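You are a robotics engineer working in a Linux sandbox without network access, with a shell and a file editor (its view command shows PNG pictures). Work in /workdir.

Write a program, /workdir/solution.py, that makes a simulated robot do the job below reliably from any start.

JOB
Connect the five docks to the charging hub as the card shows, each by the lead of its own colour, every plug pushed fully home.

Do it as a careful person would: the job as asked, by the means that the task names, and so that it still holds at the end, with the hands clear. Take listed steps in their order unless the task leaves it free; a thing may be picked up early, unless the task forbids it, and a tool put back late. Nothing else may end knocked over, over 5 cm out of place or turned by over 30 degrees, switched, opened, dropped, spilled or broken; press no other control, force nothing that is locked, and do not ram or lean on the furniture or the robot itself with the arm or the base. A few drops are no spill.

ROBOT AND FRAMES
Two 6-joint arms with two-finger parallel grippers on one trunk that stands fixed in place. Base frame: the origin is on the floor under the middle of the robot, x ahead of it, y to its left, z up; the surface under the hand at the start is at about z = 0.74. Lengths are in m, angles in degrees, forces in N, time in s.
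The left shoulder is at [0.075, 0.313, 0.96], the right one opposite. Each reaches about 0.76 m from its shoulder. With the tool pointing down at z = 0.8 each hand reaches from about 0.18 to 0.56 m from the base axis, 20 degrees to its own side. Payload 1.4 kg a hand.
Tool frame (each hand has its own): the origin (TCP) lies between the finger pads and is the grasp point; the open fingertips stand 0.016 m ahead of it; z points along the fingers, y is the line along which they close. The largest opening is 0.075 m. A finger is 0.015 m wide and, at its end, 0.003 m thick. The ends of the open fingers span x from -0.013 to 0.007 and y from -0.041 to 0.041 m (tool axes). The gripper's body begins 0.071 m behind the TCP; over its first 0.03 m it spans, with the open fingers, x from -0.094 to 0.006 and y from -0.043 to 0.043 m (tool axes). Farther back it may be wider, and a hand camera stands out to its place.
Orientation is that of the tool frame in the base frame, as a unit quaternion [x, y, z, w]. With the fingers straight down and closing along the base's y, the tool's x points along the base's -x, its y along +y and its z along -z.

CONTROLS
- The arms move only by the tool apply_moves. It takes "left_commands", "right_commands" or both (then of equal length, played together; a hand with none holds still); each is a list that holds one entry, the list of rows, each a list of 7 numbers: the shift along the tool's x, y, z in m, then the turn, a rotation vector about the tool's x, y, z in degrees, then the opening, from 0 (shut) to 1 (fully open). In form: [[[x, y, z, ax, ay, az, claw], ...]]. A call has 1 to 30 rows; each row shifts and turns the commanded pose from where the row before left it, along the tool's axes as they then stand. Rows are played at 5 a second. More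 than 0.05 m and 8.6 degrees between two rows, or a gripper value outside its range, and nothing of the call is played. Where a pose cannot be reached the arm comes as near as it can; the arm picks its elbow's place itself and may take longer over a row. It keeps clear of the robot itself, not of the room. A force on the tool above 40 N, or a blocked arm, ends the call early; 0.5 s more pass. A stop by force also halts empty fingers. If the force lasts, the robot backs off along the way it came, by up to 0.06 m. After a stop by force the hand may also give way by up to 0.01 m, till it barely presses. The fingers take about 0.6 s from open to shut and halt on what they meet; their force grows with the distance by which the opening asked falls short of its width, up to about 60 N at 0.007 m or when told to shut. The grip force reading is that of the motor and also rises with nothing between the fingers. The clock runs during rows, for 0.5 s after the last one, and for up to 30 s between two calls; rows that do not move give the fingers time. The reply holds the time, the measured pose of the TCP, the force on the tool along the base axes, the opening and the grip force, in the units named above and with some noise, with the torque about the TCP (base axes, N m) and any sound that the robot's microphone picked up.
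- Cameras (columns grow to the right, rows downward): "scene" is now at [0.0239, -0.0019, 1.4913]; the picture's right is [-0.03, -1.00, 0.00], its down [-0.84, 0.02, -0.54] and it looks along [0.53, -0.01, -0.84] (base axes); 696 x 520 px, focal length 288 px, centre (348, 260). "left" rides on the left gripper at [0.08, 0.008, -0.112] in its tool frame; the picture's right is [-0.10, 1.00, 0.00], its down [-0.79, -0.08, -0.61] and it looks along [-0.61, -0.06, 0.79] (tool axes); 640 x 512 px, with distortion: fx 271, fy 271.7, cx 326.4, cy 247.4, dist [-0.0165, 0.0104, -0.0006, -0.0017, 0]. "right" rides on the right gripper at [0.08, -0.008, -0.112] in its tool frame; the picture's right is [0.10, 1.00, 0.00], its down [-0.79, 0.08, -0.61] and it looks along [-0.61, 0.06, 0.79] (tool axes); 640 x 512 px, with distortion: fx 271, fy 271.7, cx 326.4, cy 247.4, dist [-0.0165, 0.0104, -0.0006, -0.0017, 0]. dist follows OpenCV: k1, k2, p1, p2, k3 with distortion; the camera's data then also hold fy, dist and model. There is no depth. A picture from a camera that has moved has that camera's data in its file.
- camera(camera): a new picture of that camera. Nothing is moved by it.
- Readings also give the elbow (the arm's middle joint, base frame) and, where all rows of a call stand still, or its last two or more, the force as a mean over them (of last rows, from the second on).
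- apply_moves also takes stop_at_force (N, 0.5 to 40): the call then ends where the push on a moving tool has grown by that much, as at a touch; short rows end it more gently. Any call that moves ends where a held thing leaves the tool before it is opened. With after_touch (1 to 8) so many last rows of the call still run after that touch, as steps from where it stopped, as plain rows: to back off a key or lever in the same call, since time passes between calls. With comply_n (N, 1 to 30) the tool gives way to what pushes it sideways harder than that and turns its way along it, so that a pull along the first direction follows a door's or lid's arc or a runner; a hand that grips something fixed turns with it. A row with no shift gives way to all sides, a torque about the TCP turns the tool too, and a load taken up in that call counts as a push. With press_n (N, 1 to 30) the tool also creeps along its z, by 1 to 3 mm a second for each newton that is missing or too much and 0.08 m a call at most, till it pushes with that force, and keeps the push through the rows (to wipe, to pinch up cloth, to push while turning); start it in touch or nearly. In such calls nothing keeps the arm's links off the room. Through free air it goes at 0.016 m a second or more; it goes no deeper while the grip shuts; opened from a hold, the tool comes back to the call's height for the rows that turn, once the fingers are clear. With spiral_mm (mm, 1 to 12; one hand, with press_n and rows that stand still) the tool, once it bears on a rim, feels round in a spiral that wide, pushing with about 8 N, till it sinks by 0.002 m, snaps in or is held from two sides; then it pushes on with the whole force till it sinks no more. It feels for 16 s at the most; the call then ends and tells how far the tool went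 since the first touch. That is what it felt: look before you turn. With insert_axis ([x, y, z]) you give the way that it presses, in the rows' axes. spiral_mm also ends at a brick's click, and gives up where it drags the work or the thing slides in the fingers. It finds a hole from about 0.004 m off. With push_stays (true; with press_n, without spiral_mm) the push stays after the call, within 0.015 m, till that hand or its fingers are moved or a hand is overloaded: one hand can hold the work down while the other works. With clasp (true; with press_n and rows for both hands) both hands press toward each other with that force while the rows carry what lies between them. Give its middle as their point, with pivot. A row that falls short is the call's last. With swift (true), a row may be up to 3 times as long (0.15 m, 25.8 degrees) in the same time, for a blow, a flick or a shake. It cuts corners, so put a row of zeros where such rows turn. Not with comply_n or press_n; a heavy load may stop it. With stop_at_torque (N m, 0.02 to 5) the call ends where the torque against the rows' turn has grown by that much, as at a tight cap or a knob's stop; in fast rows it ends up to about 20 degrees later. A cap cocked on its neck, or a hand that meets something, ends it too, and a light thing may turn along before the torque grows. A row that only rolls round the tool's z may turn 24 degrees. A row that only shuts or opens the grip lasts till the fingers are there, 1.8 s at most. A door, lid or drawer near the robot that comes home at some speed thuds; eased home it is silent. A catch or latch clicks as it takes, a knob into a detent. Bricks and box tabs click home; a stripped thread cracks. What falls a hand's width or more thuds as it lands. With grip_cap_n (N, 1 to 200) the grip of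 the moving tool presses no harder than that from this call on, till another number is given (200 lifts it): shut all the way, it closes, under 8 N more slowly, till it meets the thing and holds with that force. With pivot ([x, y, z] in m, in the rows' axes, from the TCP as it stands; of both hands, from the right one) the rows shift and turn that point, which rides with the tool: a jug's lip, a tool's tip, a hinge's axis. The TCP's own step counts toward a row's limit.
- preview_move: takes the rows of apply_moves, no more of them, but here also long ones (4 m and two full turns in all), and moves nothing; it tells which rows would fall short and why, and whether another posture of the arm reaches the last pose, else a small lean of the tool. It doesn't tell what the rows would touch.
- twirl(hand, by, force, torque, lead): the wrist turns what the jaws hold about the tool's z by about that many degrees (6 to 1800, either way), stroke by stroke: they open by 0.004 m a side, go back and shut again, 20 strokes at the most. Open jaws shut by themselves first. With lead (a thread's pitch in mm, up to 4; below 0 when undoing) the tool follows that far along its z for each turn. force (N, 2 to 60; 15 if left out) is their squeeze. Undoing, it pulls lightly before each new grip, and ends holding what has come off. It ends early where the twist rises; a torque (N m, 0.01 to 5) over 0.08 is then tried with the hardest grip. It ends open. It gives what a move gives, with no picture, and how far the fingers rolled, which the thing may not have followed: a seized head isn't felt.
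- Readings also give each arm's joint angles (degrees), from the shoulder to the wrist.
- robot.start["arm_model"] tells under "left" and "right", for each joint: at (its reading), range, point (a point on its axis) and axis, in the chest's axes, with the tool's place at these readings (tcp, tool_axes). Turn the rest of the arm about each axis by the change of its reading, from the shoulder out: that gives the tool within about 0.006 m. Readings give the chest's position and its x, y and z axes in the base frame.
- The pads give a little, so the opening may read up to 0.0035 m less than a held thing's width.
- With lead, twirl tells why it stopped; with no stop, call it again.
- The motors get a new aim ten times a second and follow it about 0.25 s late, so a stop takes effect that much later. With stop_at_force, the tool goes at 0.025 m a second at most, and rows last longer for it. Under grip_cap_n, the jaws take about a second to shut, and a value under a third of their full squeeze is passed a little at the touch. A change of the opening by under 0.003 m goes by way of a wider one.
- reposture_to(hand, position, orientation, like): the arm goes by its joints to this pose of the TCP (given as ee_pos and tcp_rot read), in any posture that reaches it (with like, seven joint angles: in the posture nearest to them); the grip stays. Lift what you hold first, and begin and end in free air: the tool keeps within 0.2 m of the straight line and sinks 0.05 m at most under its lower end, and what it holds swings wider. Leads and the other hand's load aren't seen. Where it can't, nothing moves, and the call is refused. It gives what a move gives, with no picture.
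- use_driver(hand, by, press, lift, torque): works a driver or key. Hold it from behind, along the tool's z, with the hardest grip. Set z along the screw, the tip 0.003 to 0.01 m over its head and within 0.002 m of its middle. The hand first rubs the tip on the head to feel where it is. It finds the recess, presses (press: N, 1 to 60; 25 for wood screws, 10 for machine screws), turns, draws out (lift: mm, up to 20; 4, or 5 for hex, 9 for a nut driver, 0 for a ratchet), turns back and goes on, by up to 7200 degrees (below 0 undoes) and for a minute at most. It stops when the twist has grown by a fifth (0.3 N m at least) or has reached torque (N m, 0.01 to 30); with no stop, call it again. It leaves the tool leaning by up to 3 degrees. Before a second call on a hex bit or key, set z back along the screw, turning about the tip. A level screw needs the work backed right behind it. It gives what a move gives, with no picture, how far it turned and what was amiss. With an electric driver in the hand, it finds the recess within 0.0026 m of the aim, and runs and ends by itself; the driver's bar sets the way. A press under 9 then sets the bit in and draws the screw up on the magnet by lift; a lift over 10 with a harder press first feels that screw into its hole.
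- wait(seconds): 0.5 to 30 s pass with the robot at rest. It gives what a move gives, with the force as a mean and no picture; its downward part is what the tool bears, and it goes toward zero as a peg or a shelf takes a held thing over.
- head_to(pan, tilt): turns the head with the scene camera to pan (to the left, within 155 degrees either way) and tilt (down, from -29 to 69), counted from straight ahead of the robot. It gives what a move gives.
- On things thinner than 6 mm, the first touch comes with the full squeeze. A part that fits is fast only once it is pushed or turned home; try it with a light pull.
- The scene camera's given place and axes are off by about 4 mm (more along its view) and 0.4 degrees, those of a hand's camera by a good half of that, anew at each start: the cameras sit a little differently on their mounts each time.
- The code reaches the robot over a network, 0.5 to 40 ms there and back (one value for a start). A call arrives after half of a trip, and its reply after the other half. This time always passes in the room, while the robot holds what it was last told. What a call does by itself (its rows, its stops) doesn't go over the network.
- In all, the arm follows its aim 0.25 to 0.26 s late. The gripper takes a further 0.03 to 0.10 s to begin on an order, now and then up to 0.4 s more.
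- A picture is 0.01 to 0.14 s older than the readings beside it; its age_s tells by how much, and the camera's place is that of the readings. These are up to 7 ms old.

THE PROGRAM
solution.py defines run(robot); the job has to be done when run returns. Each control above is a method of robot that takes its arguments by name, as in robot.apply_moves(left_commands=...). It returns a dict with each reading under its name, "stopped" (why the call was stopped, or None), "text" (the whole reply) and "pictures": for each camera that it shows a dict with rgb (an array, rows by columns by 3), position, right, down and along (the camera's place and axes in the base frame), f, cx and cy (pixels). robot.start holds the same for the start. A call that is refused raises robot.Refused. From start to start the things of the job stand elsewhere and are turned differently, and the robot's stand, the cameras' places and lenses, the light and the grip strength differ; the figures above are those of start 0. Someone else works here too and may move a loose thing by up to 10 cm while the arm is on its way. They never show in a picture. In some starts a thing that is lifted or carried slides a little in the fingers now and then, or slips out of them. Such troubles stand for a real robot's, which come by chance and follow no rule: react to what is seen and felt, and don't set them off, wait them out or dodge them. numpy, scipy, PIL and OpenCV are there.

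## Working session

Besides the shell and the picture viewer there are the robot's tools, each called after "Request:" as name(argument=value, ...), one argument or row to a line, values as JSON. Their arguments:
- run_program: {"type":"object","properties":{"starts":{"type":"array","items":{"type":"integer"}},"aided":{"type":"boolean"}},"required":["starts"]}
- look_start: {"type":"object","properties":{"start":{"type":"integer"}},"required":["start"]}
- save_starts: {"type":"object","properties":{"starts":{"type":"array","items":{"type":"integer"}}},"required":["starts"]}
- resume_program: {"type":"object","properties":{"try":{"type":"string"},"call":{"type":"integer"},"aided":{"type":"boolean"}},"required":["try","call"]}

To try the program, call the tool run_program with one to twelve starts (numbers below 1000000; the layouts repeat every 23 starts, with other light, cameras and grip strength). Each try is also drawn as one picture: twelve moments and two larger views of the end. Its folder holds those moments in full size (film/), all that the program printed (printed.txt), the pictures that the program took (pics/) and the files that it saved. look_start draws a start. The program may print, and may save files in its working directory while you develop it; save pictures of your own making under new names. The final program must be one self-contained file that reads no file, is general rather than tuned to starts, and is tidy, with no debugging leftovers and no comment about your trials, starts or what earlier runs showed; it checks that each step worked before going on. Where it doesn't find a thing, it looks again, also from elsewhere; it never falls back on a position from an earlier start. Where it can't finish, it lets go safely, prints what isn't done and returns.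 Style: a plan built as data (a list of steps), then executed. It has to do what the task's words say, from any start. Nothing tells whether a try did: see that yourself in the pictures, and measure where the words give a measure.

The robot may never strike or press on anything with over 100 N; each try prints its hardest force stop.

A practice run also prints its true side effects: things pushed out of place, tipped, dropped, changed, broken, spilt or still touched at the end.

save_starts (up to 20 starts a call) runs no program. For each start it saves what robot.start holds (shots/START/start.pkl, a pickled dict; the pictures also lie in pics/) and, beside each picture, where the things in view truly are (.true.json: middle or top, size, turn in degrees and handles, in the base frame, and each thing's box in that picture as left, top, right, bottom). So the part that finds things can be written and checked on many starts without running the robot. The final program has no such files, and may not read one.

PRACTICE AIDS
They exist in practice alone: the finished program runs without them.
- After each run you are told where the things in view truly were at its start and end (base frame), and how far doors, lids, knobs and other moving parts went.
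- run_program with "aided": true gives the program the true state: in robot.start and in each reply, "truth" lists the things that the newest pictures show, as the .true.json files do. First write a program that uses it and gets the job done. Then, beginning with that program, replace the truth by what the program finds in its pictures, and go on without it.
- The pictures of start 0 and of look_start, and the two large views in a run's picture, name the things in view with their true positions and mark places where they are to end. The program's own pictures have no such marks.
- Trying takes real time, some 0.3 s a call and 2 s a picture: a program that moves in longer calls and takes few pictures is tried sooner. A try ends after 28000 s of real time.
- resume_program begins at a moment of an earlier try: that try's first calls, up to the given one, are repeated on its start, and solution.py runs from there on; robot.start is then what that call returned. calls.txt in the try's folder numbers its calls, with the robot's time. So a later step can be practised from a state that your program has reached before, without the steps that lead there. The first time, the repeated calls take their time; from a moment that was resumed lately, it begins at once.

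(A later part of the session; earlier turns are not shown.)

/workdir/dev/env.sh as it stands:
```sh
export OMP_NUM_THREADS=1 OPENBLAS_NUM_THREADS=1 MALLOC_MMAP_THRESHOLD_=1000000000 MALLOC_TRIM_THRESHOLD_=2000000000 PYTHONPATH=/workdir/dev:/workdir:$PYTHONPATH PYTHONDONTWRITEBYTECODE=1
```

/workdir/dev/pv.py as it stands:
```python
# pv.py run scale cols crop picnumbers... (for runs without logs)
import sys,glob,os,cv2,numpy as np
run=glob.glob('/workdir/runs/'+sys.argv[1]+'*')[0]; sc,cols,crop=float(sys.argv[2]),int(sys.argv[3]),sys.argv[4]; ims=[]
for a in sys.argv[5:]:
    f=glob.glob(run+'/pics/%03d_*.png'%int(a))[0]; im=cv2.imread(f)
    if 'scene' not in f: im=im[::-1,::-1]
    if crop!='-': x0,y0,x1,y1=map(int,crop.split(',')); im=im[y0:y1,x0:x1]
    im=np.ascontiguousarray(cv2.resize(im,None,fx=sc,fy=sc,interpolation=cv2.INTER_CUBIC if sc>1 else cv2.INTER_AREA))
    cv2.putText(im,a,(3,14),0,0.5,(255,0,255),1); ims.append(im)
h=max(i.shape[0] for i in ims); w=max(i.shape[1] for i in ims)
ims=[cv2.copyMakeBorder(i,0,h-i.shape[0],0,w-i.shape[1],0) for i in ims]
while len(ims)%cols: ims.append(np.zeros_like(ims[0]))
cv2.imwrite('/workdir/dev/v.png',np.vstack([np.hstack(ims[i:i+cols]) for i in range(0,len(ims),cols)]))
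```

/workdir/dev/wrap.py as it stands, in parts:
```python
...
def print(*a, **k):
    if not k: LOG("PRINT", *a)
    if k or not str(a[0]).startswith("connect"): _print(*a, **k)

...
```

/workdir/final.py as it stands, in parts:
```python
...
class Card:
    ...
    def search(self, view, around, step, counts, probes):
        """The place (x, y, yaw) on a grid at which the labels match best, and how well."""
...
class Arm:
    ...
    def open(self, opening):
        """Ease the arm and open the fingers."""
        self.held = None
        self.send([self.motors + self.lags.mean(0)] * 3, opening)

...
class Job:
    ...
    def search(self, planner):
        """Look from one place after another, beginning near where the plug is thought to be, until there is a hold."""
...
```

View /workdir/dev/v.png

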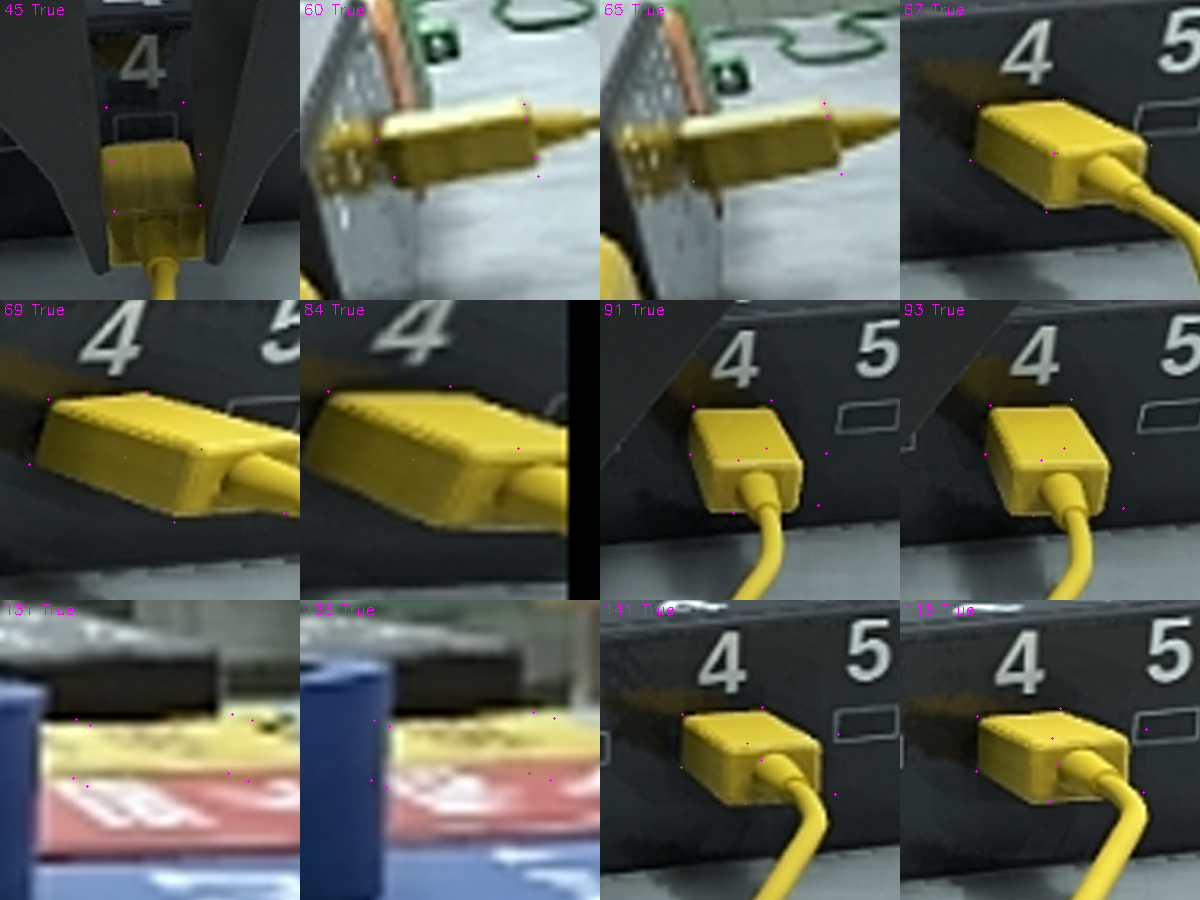

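```bash
cd /workdir && . dev/env.sh && python dev/pv.py 027_start231 1.5 2 140,160,560,460 65 68 74 76 144 150
```

```text
(no output)
```

View /workdir/dev/v.png

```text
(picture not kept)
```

```bash
cd /workdir && cat src/d_plan.py
```

```text
# ---------------------------------------------------------------- choosing a grip

# The purpose is to "insert" the plug, to "shift" it or to "rake" it nearer by its cable; the last two stop at
# the pose end. A plug that hangs over the table's edge is to be got back with a "hoist" of its lead.
Hold = namedtuple("Hold", "cost arm pose opening purpose end")
NO_HOLD = Hold(np.inf, None, None, None, None, None)
HOVER = 0.035 * UP
TILTS = np.radians([20, 25, 30, 35, 40])
# The hand's turn from the line to its shoulder, its tilt and its roll; rolled, it reaches farthest.
RAKE_POSTURES = np.radians([(turn, tilt, 0) for turn in (-35, 0, 35) for tilt in (20, 32, 42)]
                           + [(0, 44, -90), (0, 44, 90)])
# Where a plug is easy to take: before the station and on either side of it.
EASY_GROUND = (np.array([[-0.14, -0.44, -1], [-0.14, 0.42, -1], [-0.14, -0.44, -1]]),
               np.array([[-0.08, 0.51, 1], [0.04, 0.51, 1], [0.04, -0.33, 1]]), 0)


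def grip_pose(point, heading, tilt, ahead, height):
    """The hand with its fingertips reaching that far ahead of the point, and down to that height."""
    axes = hand_axes(heading, tilt)
    place = point + about(2, heading)[..., 0] * np.asarray(ahead)[..., None] - apply(axes, FRONT_CORNER)
    place[..., 2] = height - apply(axes, REAR_CORNER)[..., 2]
    return Pose(place, axes)


def rake_pose(point, shoulder, turn, tilt, roll):
    """The shut hand with the lowest edge of its fingertips on the table at the point."""
    axes = hand_axes(np.arctan2(*(point - shoulder).T[1::-1]) + turn, tilt) @ about(2, roll)
    edge = np.where(roll[:, None] == 0, REAR_CORNER, (FRONT_CORNER + REAR_CORNER) / 2)
    return Pose(point * [1, 1, 0] - apply(axes, edge), axes)


def price(ease):
    return np.where(ease > 0, 2 * (1 - ease) ** 2, np.inf)


def landing_cost(arm, poses, gap):
    """The cost of hovering over each of these poses and going down on it."""
    return price(np.minimum(arm.ease(poses, gap), arm.ease(poses.shifted(HOVER), gap)))


def tilt_cost(tilt):
    return 3 * np.abs(tilt - np.radians(25))


def socket_cost(arm, socket):
    """For each tilt, the cost of this arm's pushing a plug home."""
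    return price(arm.ease(grip_pose(socket.p, 0 * TILTS, TILTS, 0 * TILTS, SOCKET_Z - 0.005), 0.018, room=-1))


class Planner:
    """Finds the best grip for bringing one plug nearer to its socket."""

    def __init__(self, rig, colour, kind, socket):
        self.rig, self.table = rig, rig.table
        self.colour, self.kind, self.socket = colour, kind, socket
        self.tried, self.inertia, self.rolled = [], 0, 0

    def choose(self, inertia=0.3):
        """The best hold; inertia is the cost of leaving the place where the hand is."""
        plug = self.table.plug(self.colour, self.kind)
        if not plug and self.other_end() and self.table.overhangs(self.colour):
            return NO_HOLD._replace(purpose="hoist")
        best, self.inertia = NO_HOLD, inertia
        for least, search in ((0, self.to_insert), (2.5, self.to_shift), (3.2, self.to_rake)):
            if best.cost > least and (plug or search == self.to_rake):
                for arm in self.rig.arms.values():
                    hold = search(arm, plug)
                    if hold.cost + least < best.cost:
                        best = hold._replace(cost=hold.cost + least)
        return best

    def anchor(self):
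        """The lead's other plug, if that is seated."""
        return next((plug for (colour, _), plug in self.table.seated.items() if colour == self.colour), None)

    def other_end(self):
        return self.anchor() or next((plug for plug in self.table.plugs[self.colour] if plug.kind != self.kind), None)

    def grip_cost(self, arm, poses, widths, openings, clutter):
        """The cost of going down on these poses: reach, room, things under the fingers, earlier tries."""
        cost = landing_cost(arm, poses, openings)
        along, share, side = combinations(np.linspace(-0.009, 0.009, 4), np.linspace(0, 1, 4), (-1, 1))
        across = side[:, None] * (widths / 2 + 0.004 + share[:, None] * (openings - widths) / 2)
        under = poses(vectors(along[:, None], across, 0.016))
        cost = cost + 4 * sample(clutter, self.table.cell(under)).mean(0)
        for pose in self.tried:
            cost = cost + 1.5 * np.exp(-((pose.twist_to(poses) / np.repeat([0.02, 0.4], 3)) ** 2).sum(-1))
        apart = np.linalg.norm(arm.pose().twist_to(poses.shifted(HOVER)) * Chain.SCALE, axis=-1)
        return cost + self.inertia * np.minimum(apart / 0.04, 1) + 0.2 * (arm is not self.rig.active)

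    def plug_grips(self, arm, plug, turns, tilts):
        """Grips on the plug, the hand turned from it by turns; with their openings, tilts and costs."""
        turn, tilt = combinations(turns, tilts)
        skew = np.abs(np.sin(turn))
        poses = grip_pose(plug.pose.p, plug.pose.yaw + turn, tilt, np.full(len(turn), 0.006), 0.001)
        widths = plug.width + 0.7 * plug.size[0] * skew
        openings = widths + 0.013
        cost = self.grip_cost(arm, poses, widths, openings, self.table.clutter(but=plug))
        return poses, openings, tilt, cost + 4 * skew + tilt_cost(tilt) / 3

    def to_insert(self, arm, plug):
        at_socket = socket_cost(arm, self.socket)
        if plug.on_side or np.isinf(at_socket).all():
            return NO_HOLD
        poses, openings, tilt, cost = self.plug_grips(arm, plug, np.radians(np.arange(-30, 31, 10)), TILTS)
        cost += at_socket[np.searchsorted(TILTS, tilt)] + 2 / 3 * tilt_cost(tilt)
        best = cost.argmin()
        return Hold(cost[best], arm, poses[best], openings[best], "insert", None)

    def to_shift(self, arm, plug):
        turns = np.radians(np.r_[-30:31:15, 150:211:15])
        poses, openings, _, costs = self.plug_grips(arm, plug, turns, np.radians([0, 10, 20, 30, 40]))
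        if np.isinf(costs).all():
            return NO_HOLD
        spots, best = self.resting_places(plug), NO_HOLD
        for i in np.argsort(costs)[:min(5, np.isfinite(costs).sum())]:
            heading = np.arctan2(-poses[i].R[0, 1], poses[i].R[1, 1])
            heading += np.pi * (np.cos(heading - plug.pose.yaw) < 0)
            grip = Pose(plug.pose.p, about(2, heading)).inv() * poses[i]
            cost, end = self.laying(arm, grip, openings[i], plug.on_side, *spots)
            if costs[i] + cost < best.cost:
                best = Hold(costs[i] + cost, arm, poses[i], openings[i], "shift", end)
        return best

    def laying(self, arm, grip, opening, on_side, spots, spot_cost):
        """The cost of laying a plug flat on the best of the spots, and the hand's pose for it.

        The grip is the hand's pose in an upright frame at the plug. A plug held on its side is rolled over,
        and the other way round the next time, since a twisted cable may have rolled it back."""
        least, best = np.inf, None
        for roll, height in zip(*combinations((-1, 1), (0.008, 0.02))) if on_side else [(0, 0.001)]:
            ends = (spots * Pose(R=about(0, roll)) * grip).shifted(height * UP)
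            cost = spot_cost + 20 * height + 2 * max(roll * self.rolled, 0) + landing_cost(arm, ends, opening)
            if len(cost) and cost.min() < least:
                least, best = cost.min(), ends[cost.argmin()]
        return least, best

    def resting_places(self, plug):
        """The best free places from which an arm could take the plug straight to its socket, with their costs."""
        x, y, heading = combinations((-0.13, -0.1, -0.07), np.arange(-0.45, 0.55, 0.025),
                                     np.radians(np.arange(-90, 91, 22.5)))
        places = vectors(x, y, plug.pose.p[2])
        cost = np.full(len(x), np.inf)
        for arm in self.rig.arms.values():
            at_socket = socket_cost(arm, self.socket)
            if np.isfinite(at_socket).any():
                tilt = np.full(len(x), TILTS[(at_socket + tilt_cost(TILTS)).argmin()])
                ease = np.min([arm.ease(grip_pose(places, heading + doubt, tilt, 0 * x + 0.006, 0.001), 0.032)
                               for doubt in (-0.25, 0.25)], 0)
                cost = np.minimum(cost, price(ease) + at_socket.min())
        crowd = cv2.GaussianBlur(self.table.clutter(but=plug), (0, 0), 6)
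        way = places - plug.pose.p
        length = np.linalg.norm(way, axis=1)
        trailing = (unit(way) * about(2, heading)[..., 0]).sum(1) * np.minimum(length / 0.15, 1)
        turn = np.abs(wrap(heading - plug.pose.yaw))
        cost += 5 * sample(crowd, self.table.cell(places)) + length + 0.2 * turn - 0.3 * trailing
        if self.anchor():
            cost[np.linalg.norm(places - self.anchor().pose.p, axis=1) > 0.4] = np.inf
        best = np.argsort(cost)[:min(120, np.isfinite(cost).sum())]
        return Pose(places, about(2, heading))[best], cost[best] + 0.2

    def cable_lengths(self, points, plug):
        """Roughly how much cable there is between each point and the wanted plug."""
        other = self.other_end()
        if not (plug or other):
            return np.zeros(len(points))
        nodes = np.vstack([(plug or other).pose(SLEEVE[1]), points])
        gaps = np.linalg.norm(nodes[:, None] - nodes, axis=-1)
        weights, previous = dijkstra(gaps * np.clip(gaps / 0.008, 1, 6) + 1e-6, indices=0, return_predecessors=True)
        lengths = np.zeros(len(nodes))
        for k in np.argsort(weights)[1:]:
            lengths[k] = lengths[previous[k]] + gaps[k, previous[k]]
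        return lengths[1:] if plug else lengths.max() - lengths[1:]

    def strokes(self, plug):
        """The best strokes across the cable for drawing the plug to easy ground: starts, ends and costs."""
        points, headings = self.table.cable_points(self.colour)
        lengths = self.cable_lengths(points, plug)
        i, angle, run = combinations(np.nonzero(self.table.plainly_cable(self.colour, points, headings))[0],
                                     np.radians(np.arange(0, 360, 20)), (0.05, 0.08, 0.12, 0.17, 0.23, 0.3))
        way = about(2, angle)[..., 0]
        starts, ends = points[i] - 0.015 * way, points[i] + run[:, None] * way
        now = plug.pose.p * [1, 1, 0] if plug else points[lengths.argmin()]
        keep = (np.abs(np.sin(angle - headings[i])) > 0.7) & (to_edge(ends) > np.maximum(0.11 - 0.5 * lengths[i], 0.05))
        trailing = lengths[i]
        if self.anchor():
            # Once it is straight, the cable runs round the fingers as round a pulley.
            before, after = (np.linalg.norm(places - self.anchor().pose.p, axis=1) for places in (points[i], ends))
            keep &= (before > 0.1) & (after < np.maximum(LEAD_LENGTH - 0.15, before))
            trailing = np.minimum(trailing, LEAD_LENGTH - 0.06 - after)
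        drawn = np.maximum(np.linalg.norm(now - ends, axis=1) - trailing - 0.03, 0.004)
        starts, ends, drawn, length = starts[keep], ends[keep], drawn[keep, None], (3 * lengths[i] - 2 * trailing)[keep]
        course = now + np.linspace(0.3, 1, 6)[:, None, None] * drawn * unit(ends - now)
        low, high = np.moveaxis(np.array(list(station_boxes().values())), 1, 0)
        clutter, shares = self.table.clutter(but=plug), np.linspace(0, 1, 40)[:, None, None]
        others = cv2.dilate(self.table.clutter(lead=self.colour), disc(3))
        swept = sample(others, self.table.cell(starts + shares * (ends - starts))).mean(0)
        cost = (20 * np.maximum(distance_to(course[-1], *EASY_GROUND), 0) + 3 * length + 0.02 / drawn[:, 0]
                + 40 * np.maximum(0.015 - distance_to(course, low, high, 0).min(0), 0)
                + 3 * sample(cv2.GaussianBlur(others, (0, 0), 6), self.table.cell(course[-1]))
                + 3 * sample(cv2.GaussianBlur(clutter, (0, 0), 2.5), self.table.cell(starts))
                + np.linalg.norm(ends - starts, axis=1) * (1 + 40 * swept))
        best = np.argsort(cost)
        return starts[best], ends[best], cost[best]

    def to_rake(self, arm, plug):
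        """The shut fingers come down beyond the cable and draw it over the table."""
        if not self.table.plainly_cable(self.colour, *self.table.cable_points(self.colour)).any():
            return NO_HOLD
        starts, ends, costs = self.strokes(plug)
        shoulder, count, best = self.rig.calibration.base(arm.chain.points[0]), len(RAKE_POSTURES), NO_HOLD
        near = np.nonzero(np.linalg.norm(starts - shoulder, axis=1) < 0.72)[0][:1500]
        change = np.abs(RAKE_POSTURES[:, None] - RAKE_POSTURES) @ [0.2, 0, 0.3] + 0.2 * np.abs(RAKE_POSTURES[:, 2:])
        for some in np.split(near, np.arange(100, len(near), 100)):
            if not len(some) or costs[some[0]] > best.cost:
                break
            i, posture = combinations(some, np.arange(count))
            way, shut = unit(ends[i] - starts[i]), np.zeros(len(i))
            first, last = (rake_pose(places[i], shoulder, *RAKE_POSTURES[posture].T) for places in (starts, ends))
            first_cost = self.grip_cost(arm, first, shut, shut, 0 * self.table.clutter())
            last_cost = landing_cost(arm, last, 0)
            for poses, cost in ((first, first_cost), (last, last_cost)):
                forward = (unit(poses.R[..., 2] * [1, 1, 0]) * way).sum(1)
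                cost += np.where(forward < 0.3, 0.3 * (1 + forward), np.inf)
            pairs = first_cost.reshape(-1, count, 1) + last_cost.reshape(-1, 1, count) + change
            total = costs[some, None] + pairs.reshape(len(some), -1)
            for k in np.argsort(total.min(1))[:10]:
                start, end = (poses[count * k + j] for poses, j in zip((first, last), divmod(total[k].argmin(), count)))
                if total[k].min() < best.cost and arm.can_slide(start, end):
                    best = Hold(total[k].min(), arm, start, 0.0, "rake", end)
        return best
```

```bash
cd /workdir && cat src/b_xleads.py
```

```text
# ---------------------------------------------------------------- plugs and cables

SLEEVE = np.array([(-0.014, 0, 0), (-0.029, 0, 0)])


class Plug:
    """A plug's body; its x leads to the tongue, its y across the wide side."""

    def __init__(self, colour, kind, pose, fit=0.0):
        self.colour, self.kind, self.pose, self.fit = colour, kind, pose, fit

    @property
    def size(self):
        return PLUG_SIZE[self.kind]

    @property
    def tongue(self):
        return TONGUE["wide" if self.kind == "hub" else DOCK_SOCKET[self.colour]]

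    @property
    def on_side(self):
        return abs(self.pose.R[2, 1]) > 0.7

    @property
    def width(self):
        return self.size[2 if self.on_side else 1]

    def fills(self, gap):
        """Is this what the gripper reads when it holds the plug by its narrow sides?"""
        return abs(gap + 0.0005 - self.size[1]) < 0.0012

    def placed(self, pose, fit=0.0):
        return Plug(self.colour, self.kind, pose, fit)

    def corners(self, sleeve=0.0):
        return self.pose(box_points(-self.size / 2 - [sleeve, 0, 0], self.size / 2, 2))

    def refined(self, view, spread, reaches, ignore=None, sunk=0.0):
        """The plug fitted to its outline in the picture; spread is the covariance of its pose, as a twist.

        Parts of the outline that touch the mask 'ignore' are left out; the finger pads hide 'sunk' of its width."""
        x, inside, prior = np.zeros(6), view.colour(self.colour), np.linalg.inv(spread)
        for reach in reaches:
            now = self.pose.moved(x)
            points, normals, tangents = box_outline(self.size - [0, sunk, 0], PLUG_ROUNDING, now.local(view.camera.p),
                                                    max(0.001, 1.5 * view.pixel_size(now.p)))
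            uv, out = view.edge_normals(now(points), normals @ now.R.T, tangents @ now.R.T)
            keep = (uv > 4).all(1) & (uv < view.size - 5).all(1)
            keep &= ~near_segment(uv + out, view.project(now(SLEEVE)), 0.0042 / view.pixel_size(now.p))
            if ignore is not None:
                keep &= sample(ignore, uv + 2 * out) == 0
            if keep.sum() < 10:
                return self.placed(now)
            points, out = points[keep], out[keep]
            seen, clear = view.find_edges(inside, uv[keep], out, reach)

            def residuals(y):
                return ((view.project(self.pose.moved(y)(points)) - seen) * out).sum(1) * (clear > 0.4)

            x, _ = robust_fit(residuals, x, prior, max(0.4, reach / 5))
        fit = (np.exp(-(residuals(x) / 0.8) ** 2) * (clear > 0.4)).mean() - 0.004 * x @ prior @ x
        return self.placed(self.pose.moved(x), fit)


def near_segment(points, segment, radius):
    start, way = segment[0], segment[1] - segment[0]
    share = np.clip((points - start) @ way / (way @ way + 1e-9), 0, 1)
    return np.linalg.norm(points - start - share[..., None] * way, axis=-1) < radius


def lying_shapes(view, colour, uv):
    """For each kind of plug, flat and on its side: the pose that best covers the blob at this pixel."""
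    spot, yaws = view.on_level(uv, 0.006), np.radians(np.arange(0, 360, 6))
    sight = unit(spot - view.camera.p)
    level = unit(np.cross(sight, UP))
    plane = np.array([level, np.cross(sight, level)])
    wide, narrow = (np.moveaxis(np.mgrid[-n:n + 1, -n:n + 1], 0, -1).astype(np.float32) / 1000 for n in (42, 32))
    pixels = view.project(spot + wide @ plane)
    patch = ((2 * sample(view.colour(colour), pixels) - 1) * view.shows(pixels, 1)).astype(np.float32)
    found = []
    for kind, size in PLUG_SIZE.items():
        for roll in (0, np.pi / 2):
            best = (-1, None, None)
            for axes in about(2, yaws) @ about(0, roll):
                edges = (plane @ axes * (size / 2 - 0.0003)).T
                normals = unit(edges[:, ::-1] * [1, -1])
                outside = (np.abs(narrow @ normals.T) - np.abs(normals @ edges.T).sum(1)).max(-1)
                sleeve = SLEEVE @ axes.T @ plane.T
                template = np.clip(-outside / 0.001, -1, 1) * (outside < 0.003) * np.where(outside > -0.003, 1, 0.5)
                template[(outside > 0) & near_segment(narrow, sleeve, 0.0042)] = 0
                template[(outside > 0) & near_segment(narrow, sleeve, 0.0018)] = 1
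                scores = cv2.matchTemplate(patch, (template / np.abs(template).sum()).astype(np.float32), cv2.TM_CCORR)
                if scores.max() > best[0]:
                    best = (scores.max(), axes, np.array(np.unravel_index(scores.argmax(), scores.shape)) - 10)
            cover, axes, shift = best
            middle = view.on_level(view.project(spot + shift / 1000 @ plane), np.abs(axes[2]) @ size / 2)
            found.append(Plug(colour, kind, Pose(middle, axes), cover))
    return found


def find_plugs(view, colour, usable):
    """The plugs of this colour that lie on the table; usable masks the pixels that show the table."""
    mask = ((view.colour(colour) > 0.5) & usable).astype(np.uint8)
    thickness = cv2.GaussianBlur(cv2.distanceTransform(mask, cv2.DIST_L2, 5), (0, 0), 0.8)
    rows, columns = np.nonzero((thickness > 1.5) & (thickness == cv2.dilate(thickness, disc(3))))
    if not len(rows):
        return []
    uv = np.c_[columns, rows].astype(float)
    spots = view.on_level(uv, 0.006)
    radii = thickness[rows, columns] * view.camera.local(spots)[:, 2] / view.lens[0, 0]
    plugs, tried = [], []
    for i in np.argsort(-radii):
        if radii[i] < 0.0042 or len(tried) == 5 or any(np.linalg.norm(spots[i] - spot) < 0.012 for spot in tried):
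            continue
        tried.append(spots[i])
        shapes = lying_shapes(view, colour, uv[i])
        fits = []
        for shape in shapes:
            if shape.fit > max(0.5, max(other.fit for other in shapes) - 0.15):
                plug = shape.refined(view, lying_spread(view, shape.pose), (4, 2, 2))
                plug.fit = (plug.fit + shape.fit) / 2 - 0.06 * plug.on_side
                fits.append(plug)
        if fits:
            plugs.append(max(fits, key=lambda plug: plug.fit))
    kept = []
    for plug in sorted(plugs, key=lambda plug: -plug.fit):
        if plug.fit > 0.52 and all(np.linalg.norm(plug.pose.p - other.pose.p) > 0.012 for other in kept):
            kept.append(plug)
    return kept[:2]


def lying_spread(view, pose):
    """How a plug on the table, or on a cable there, may differ from its first guess."""
    ray = (view.camera.p - pose.p) / (view.camera.p - pose.p)[2]
    ahead, across = pose.R[:, 0], np.cross(UP, pose.R[:, 0])
    modes = np.array([np.r_[ahead, 0, 0, 0] * 0.003, np.r_[across, 0, 0, 0] * 0.003, np.r_[ray, 0, 0, 0] * 0.0012,
                      np.r_[0, 0, 0, ahead] * 0.05, np.r_[0, 0, 0, across] * 0.05, np.r_[0, 0, 0, UP] * 0.1])
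    return modes.T @ modes


def cover_mask(view, points, margin):
    """The pixels that the hull of these points covers, as far as it is in front of the camera."""
    mask = np.zeros(view.image.shape[:2], np.uint8)
    seen = view.camera.local(points)
    points = points[seen[:, 2] > 0.25 * np.linalg.norm(seen, axis=1)]
    if len(points) > 2:
        cv2.fillConvexPoly(mask, cv2.convexHull(np.round(view.project(points)).astype(np.int32)), 1)
        mask = cv2.dilate(mask, disc(margin))
    return mask


def box_points(low, high, count=4):
    return vectors(*combinations(*[np.linspace(a, b, count) for a, b in zip(low, high)]))


def dock_mask(view, colour, margin=0.0015):
    """The pixels of a dock with its collar and the knob at its back."""
    low, high = station_boxes()[colour]
    top = [(0.079 + 0.033 * np.cos(a), DOCK_Y[colour] + 0.033 * np.sin(a), z)
           for a in np.linspace(0, 2 * np.pi, 12) for z in (0.04, 0.062)]
    return cover_mask(view, box_points(low - margin, high + margin), 1) | cover_mask(view, np.array(top), 2)


def to_edge(points):
    return np.minimum(points[..., :2] - TABLE[0], TABLE[1] - points[..., :2]).min(-1)


class Table:
    """What the pictures last showed of the leads: a map of each colour, and the loose and the seated plugs."""

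    PITCH = 0.002

    def __init__(self, card):
        self.card = card
        self.cells = vectors(*np.meshgrid(*[np.arange(a, b, self.PITCH) for a, b in zip(*TABLE)], indexing="ij"), 0.002)
        self.cables = {colour: np.zeros(self.cells.shape[:2], np.float32) for colour in COLOURS}
        self.plugs = {colour: [] for colour in COLOURS}
        self.last_seen = {(colour, kind): np.array([0, 2 * y, 0]) for colour, y in DOCK_Y.items() for kind in PLUG_SIZE}
        self.seated = {}

    def hidden(self, view):
        """The pixels in which something stands before the table."""
        mask = view.blocked | cover_mask(view, self.card.pose_at(self.card.place)(Card.OUTLINE), 4)
        mask |= cover_mask(view, box_points(*station_boxes()["hub"]), 0)
        for colour, y in DOCK_Y.items():
            mask |= dock_mask(view, colour)
            mask |= cover_mask(view, box_points((0.053, y - 0.026, 0.04), (0.105, y + 0.026, 0.22)), 0)
        for plug in self.seated.values():
            mask |= cover_mask(view, plug.corners(0.012), 3)
        return mask

    def take_in(self, view, colours):
        """Renew the maps where the picture shows the table, and look for the plugs of the given colours."""
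        hidden = self.hidden(view)

        def in_sight(points, margin):
            uv = view.project(points)
            near = np.linalg.norm(points - view.camera.p, axis=-1) < min(0.6, 3.3 * view.camera.p[2])
            return uv, near & view.shows(uv, margin) & (sample(hidden, uv) == 0)

        spots = view.on_level(np.stack(np.meshgrid(*[np.arange(1.5, n, 4) for n in view.size]), -1), 0.006)
        on_table = cv2.resize(((to_edge(spots) > -0.012) & in_sight(spots, 0)[1]).astype(np.uint8), tuple(view.size))
        uv, visible = in_sight(self.cells, 1)
        for colour, cable in self.cables.items():
            shown = view.colour(colour)
            if colour in colours:
                new = find_plugs(view, colour, on_table > hidden)
                for plug in new:
                    shown = shown * (cover_mask(view, plug.corners(), 2) == 0)
                    for known in self.plugs[colour]:
                        if np.linalg.norm(plug.pose.p - known.pose.p) < 0.012 and known.fit > plug.fit:
                            plug.kind, plug.fit = known.kind, known.fit
                old = [plug for plug in self.plugs[colour] if not in_sight(plug.corners(), 6)[1].all()
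                       and all(np.linalg.norm(plug.pose.p - other.pose.p) > 0.025 for other in new)]
                self.plugs[colour] = self.pair_up(colour, new + old)
            cable[visible] = sample(shown, uv[visible])

    def pair_up(self, colour, plugs):
        """A lead has one plug of each kind; the first ones in the list count."""
        loose = [kind for kind in PLUG_SIZE if (colour, kind) not in self.seated]
        plugs = plugs[:len(loose)]
        for plug in plugs:
            kind = plug.kind if plug.kind in loose else loose[0]
            plug.kind = loose.pop(loose.index(kind))
        return plugs

    def plug(self, colour, kind):
        return next((plug for plug in self.plugs[colour] if plug.kind == kind), None)

    def forget(self, colour):
        """The lead is about to move."""
        self.last_seen.update({(colour, plug.kind): plug.pose.p for plug in self.plugs[colour]})
        self.plugs[colour] = []
        self.cables[colour] *= 0

    def clutter(self, but=None, lead=None):
        """A map of what lies on the table, but for one plug or one whole lead; plugs count threefold."""
        total = sum(cable for colour, cable in self.cables.items() if colour != lead)
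        for plug in sum(self.plugs.values(), []):
            if plug is not but and plug.colour != lead:
                cv2.fillConvexPoly(total, cv2.convexHull(np.round(self.cell(plug.corners())).astype(np.int32)), 3)
        return total

    def crossed(self, colour):
        """Does this lead's cable cross that of another loose lead?"""
        return any((cv2.dilate(self.cables[other], disc(1)) * self.cables[colour]).sum() > 2
                   for other in COLOURS if other != colour and self.plugs[other])

    def overhangs(self, colour):
        """Does the cable run to the table's edge, with most of it beyond?"""
        points = self.cable_points(colour)[0]
        return 0 < len(points) < 50 and to_edge(points).min() < 0.01

    def cell(self, points):
        return ((points[..., :2] - TABLE[0]) / self.PITCH)[..., ::-1]

    def cable_points(self, colour):
        """Points along the middle of a cable, and its direction at each."""
        smooth = cv2.GaussianBlur(self.cables[colour], (0, 0), 1.3)
        dx, dy = np.gradient(smooth)
        (xx, xy), yy = np.gradient(dx), np.gradient(dy)[1]
        i, j = np.nonzero(smooth > 0.25)
        heading = 0.5 * np.arctan2(2 * xy[i, j], (xx - yy)[i, j])
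        points, across = self.cells[i, j], about(2, heading)[..., 1]
        beside = np.maximum(*[sample(smooth, self.cell(points + side * across)) for side in (-0.002, 0.002)])
        ridge = smooth[i, j] - beside
        kept = []
        for k in np.argsort(-ridge)[:np.count_nonzero(ridge > 0)]:
            if not kept or np.linalg.norm(points[kept] - points[k], axis=1).min() > 0.005:
                kept.append(k)
        return points[kept], heading[kept]

    def plainly_cable(self, colour, points, headings):
        """At which of these points the colour runs on in a narrow line."""
        smooth = cv2.GaussianBlur(self.cables[colour], (0, 0), 0.8)
        along, across = (np.array([sample(smooth, self.cell(points + step * about(2, headings)[..., axis]))
                                   for step in (-0.009, 0.009)]) for axis in (0, 1))
        return along.min(0) > across.max(0) + 0.25
```

```bash
cd /workdir && . dev/env.sh && cat > dev/pstat.py <<'E'
import glob,re,sys,collections,numpy as np
seqs=[]
for f in sorted(sum([glob.glob(f'/workdir/runs/{p}*/log.txt') for p in sys.argv[1:]],[])):
    cur=None; name=''; snap=False; attempts=[]
    for l in open(f):
        m=re.search(r'HOLD (\w+ \w+)',l)
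        if m: name=m.group(1); n=0
        if 'heard' in l and 'snap' in l: snap=True
        m=re.search(r'^\[(\d+) .*push (\d+) \[\s*(\S+)\s+(\S+)\s+(\S+)\s*\].*tongue (\S+)',l)
        if m:
            F=int(m.group(2)); d=float(m.group(3))-float(m.group(6))
            if F==15: cur=dict(run=f.split('/')[3],name=name,call=m.group(1),d=[],snap=False,n=n,t=float(m.group(6))); seqs.append(cur); n+=1
            cur['d'].append(round(d,1)); cur['snap']=snap; snap=False
c=collections.Counter((len(s['d']),s['snap']) for s in seqs); print(sorted(c.items()))
for k in (1,2,3):
    d=np.array([s['d'][-1] for s in seqs if s['snap'] and len(s['d'])==k]); print(k,len(d),np.percentile(d,[0,1,5,50,95,100]).round(1))
for s in seqs:
    if len(s['d'])==3: print(s['run'],s['name'],s['call'],s['n'],s['d'],s['snap'])
E
python dev/pstat.py 02 019 018
```

```text
[((1, False), 33), ((1, True), 284), ((2, True), 7), ((3, False), 9), ((3, True), 3)]
1 284 [-7.1 -5.  -3.3 -1.1  0.5  2.2]
2 7 [-1.  -1.  -0.8  0.5  1.3  1.3]
3 3 [-0.8 -0.8 -0.8 -0.6  3.4  3.8]
024_start213 yellow hub 40 0 [-8.0, -7.7, -0.8] True
024_start216 red dock 149 0 [-7.1, -7.0, -7.1] False
024_start221 orange dock 220 0 [-7.1, -7.2, -7.2] False
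024_start222 red hub 130 0 [-4.0, -3.9, -2.9] False
024_start222 red dock 157 0 [-7.1, -7.4, -0.6] True
024_start222 orange dock 241 0 [-7.4, -6.6, -6.7] False
024_start225 orange hub 241 0 [-6.7, -6.2, -6.8] False
024_start225 orange hub 249 1 [-6.9, -6.1, -6.3] False
024_start225 orange hub 257 2 [-6.9, -6.7, -4.7] False
024_start225 orange hub 265 3 [-6.4, -6.5, -6.4] False
024_start225 orange hub 273 4 [-5.8, -5.9, -5.7] False
024_start225 orange hub 296 0 [0.4, 1.0, 3.8] True
```

```bash
cd /workdir && . dev/env.sh && ls runs/027_start231/pics | grep png | sed -n 37,135p | sed 's/.png//; s/_left/l/; s/_right/r/' | tr '\n' ' '; python dev/pv.py 027_start231 1 2 - 167 169 172 176
```

```text
167l 169l 172l 174l 176l 179l 181l 183l 186l 188l 190l 193l 195l 197l 199l 202l 204l 206l 208l 211l 213l 215l 217l 220l 222l 224l 226l 228l 231l 233l 235l 237l 240l 242l 244l 246l 249l 251l 253l 255l 257l 260l 262l 264l 266l 268l 270l 273l 275l 277l 279l 281l 284l 286l 288l 290l 292l 295l 297l 299l 301l 303l 305l 307l 310l 312l 314l 316l 318l 320l 323l 325l 327l 329l 331l 333l 340l 342l 344l 351l 358l 362l 364l 373l 375l 387l 390l 392l 404l 406l 415r 420r 422r 424r 431r 433r 439r 441r 443r 
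```

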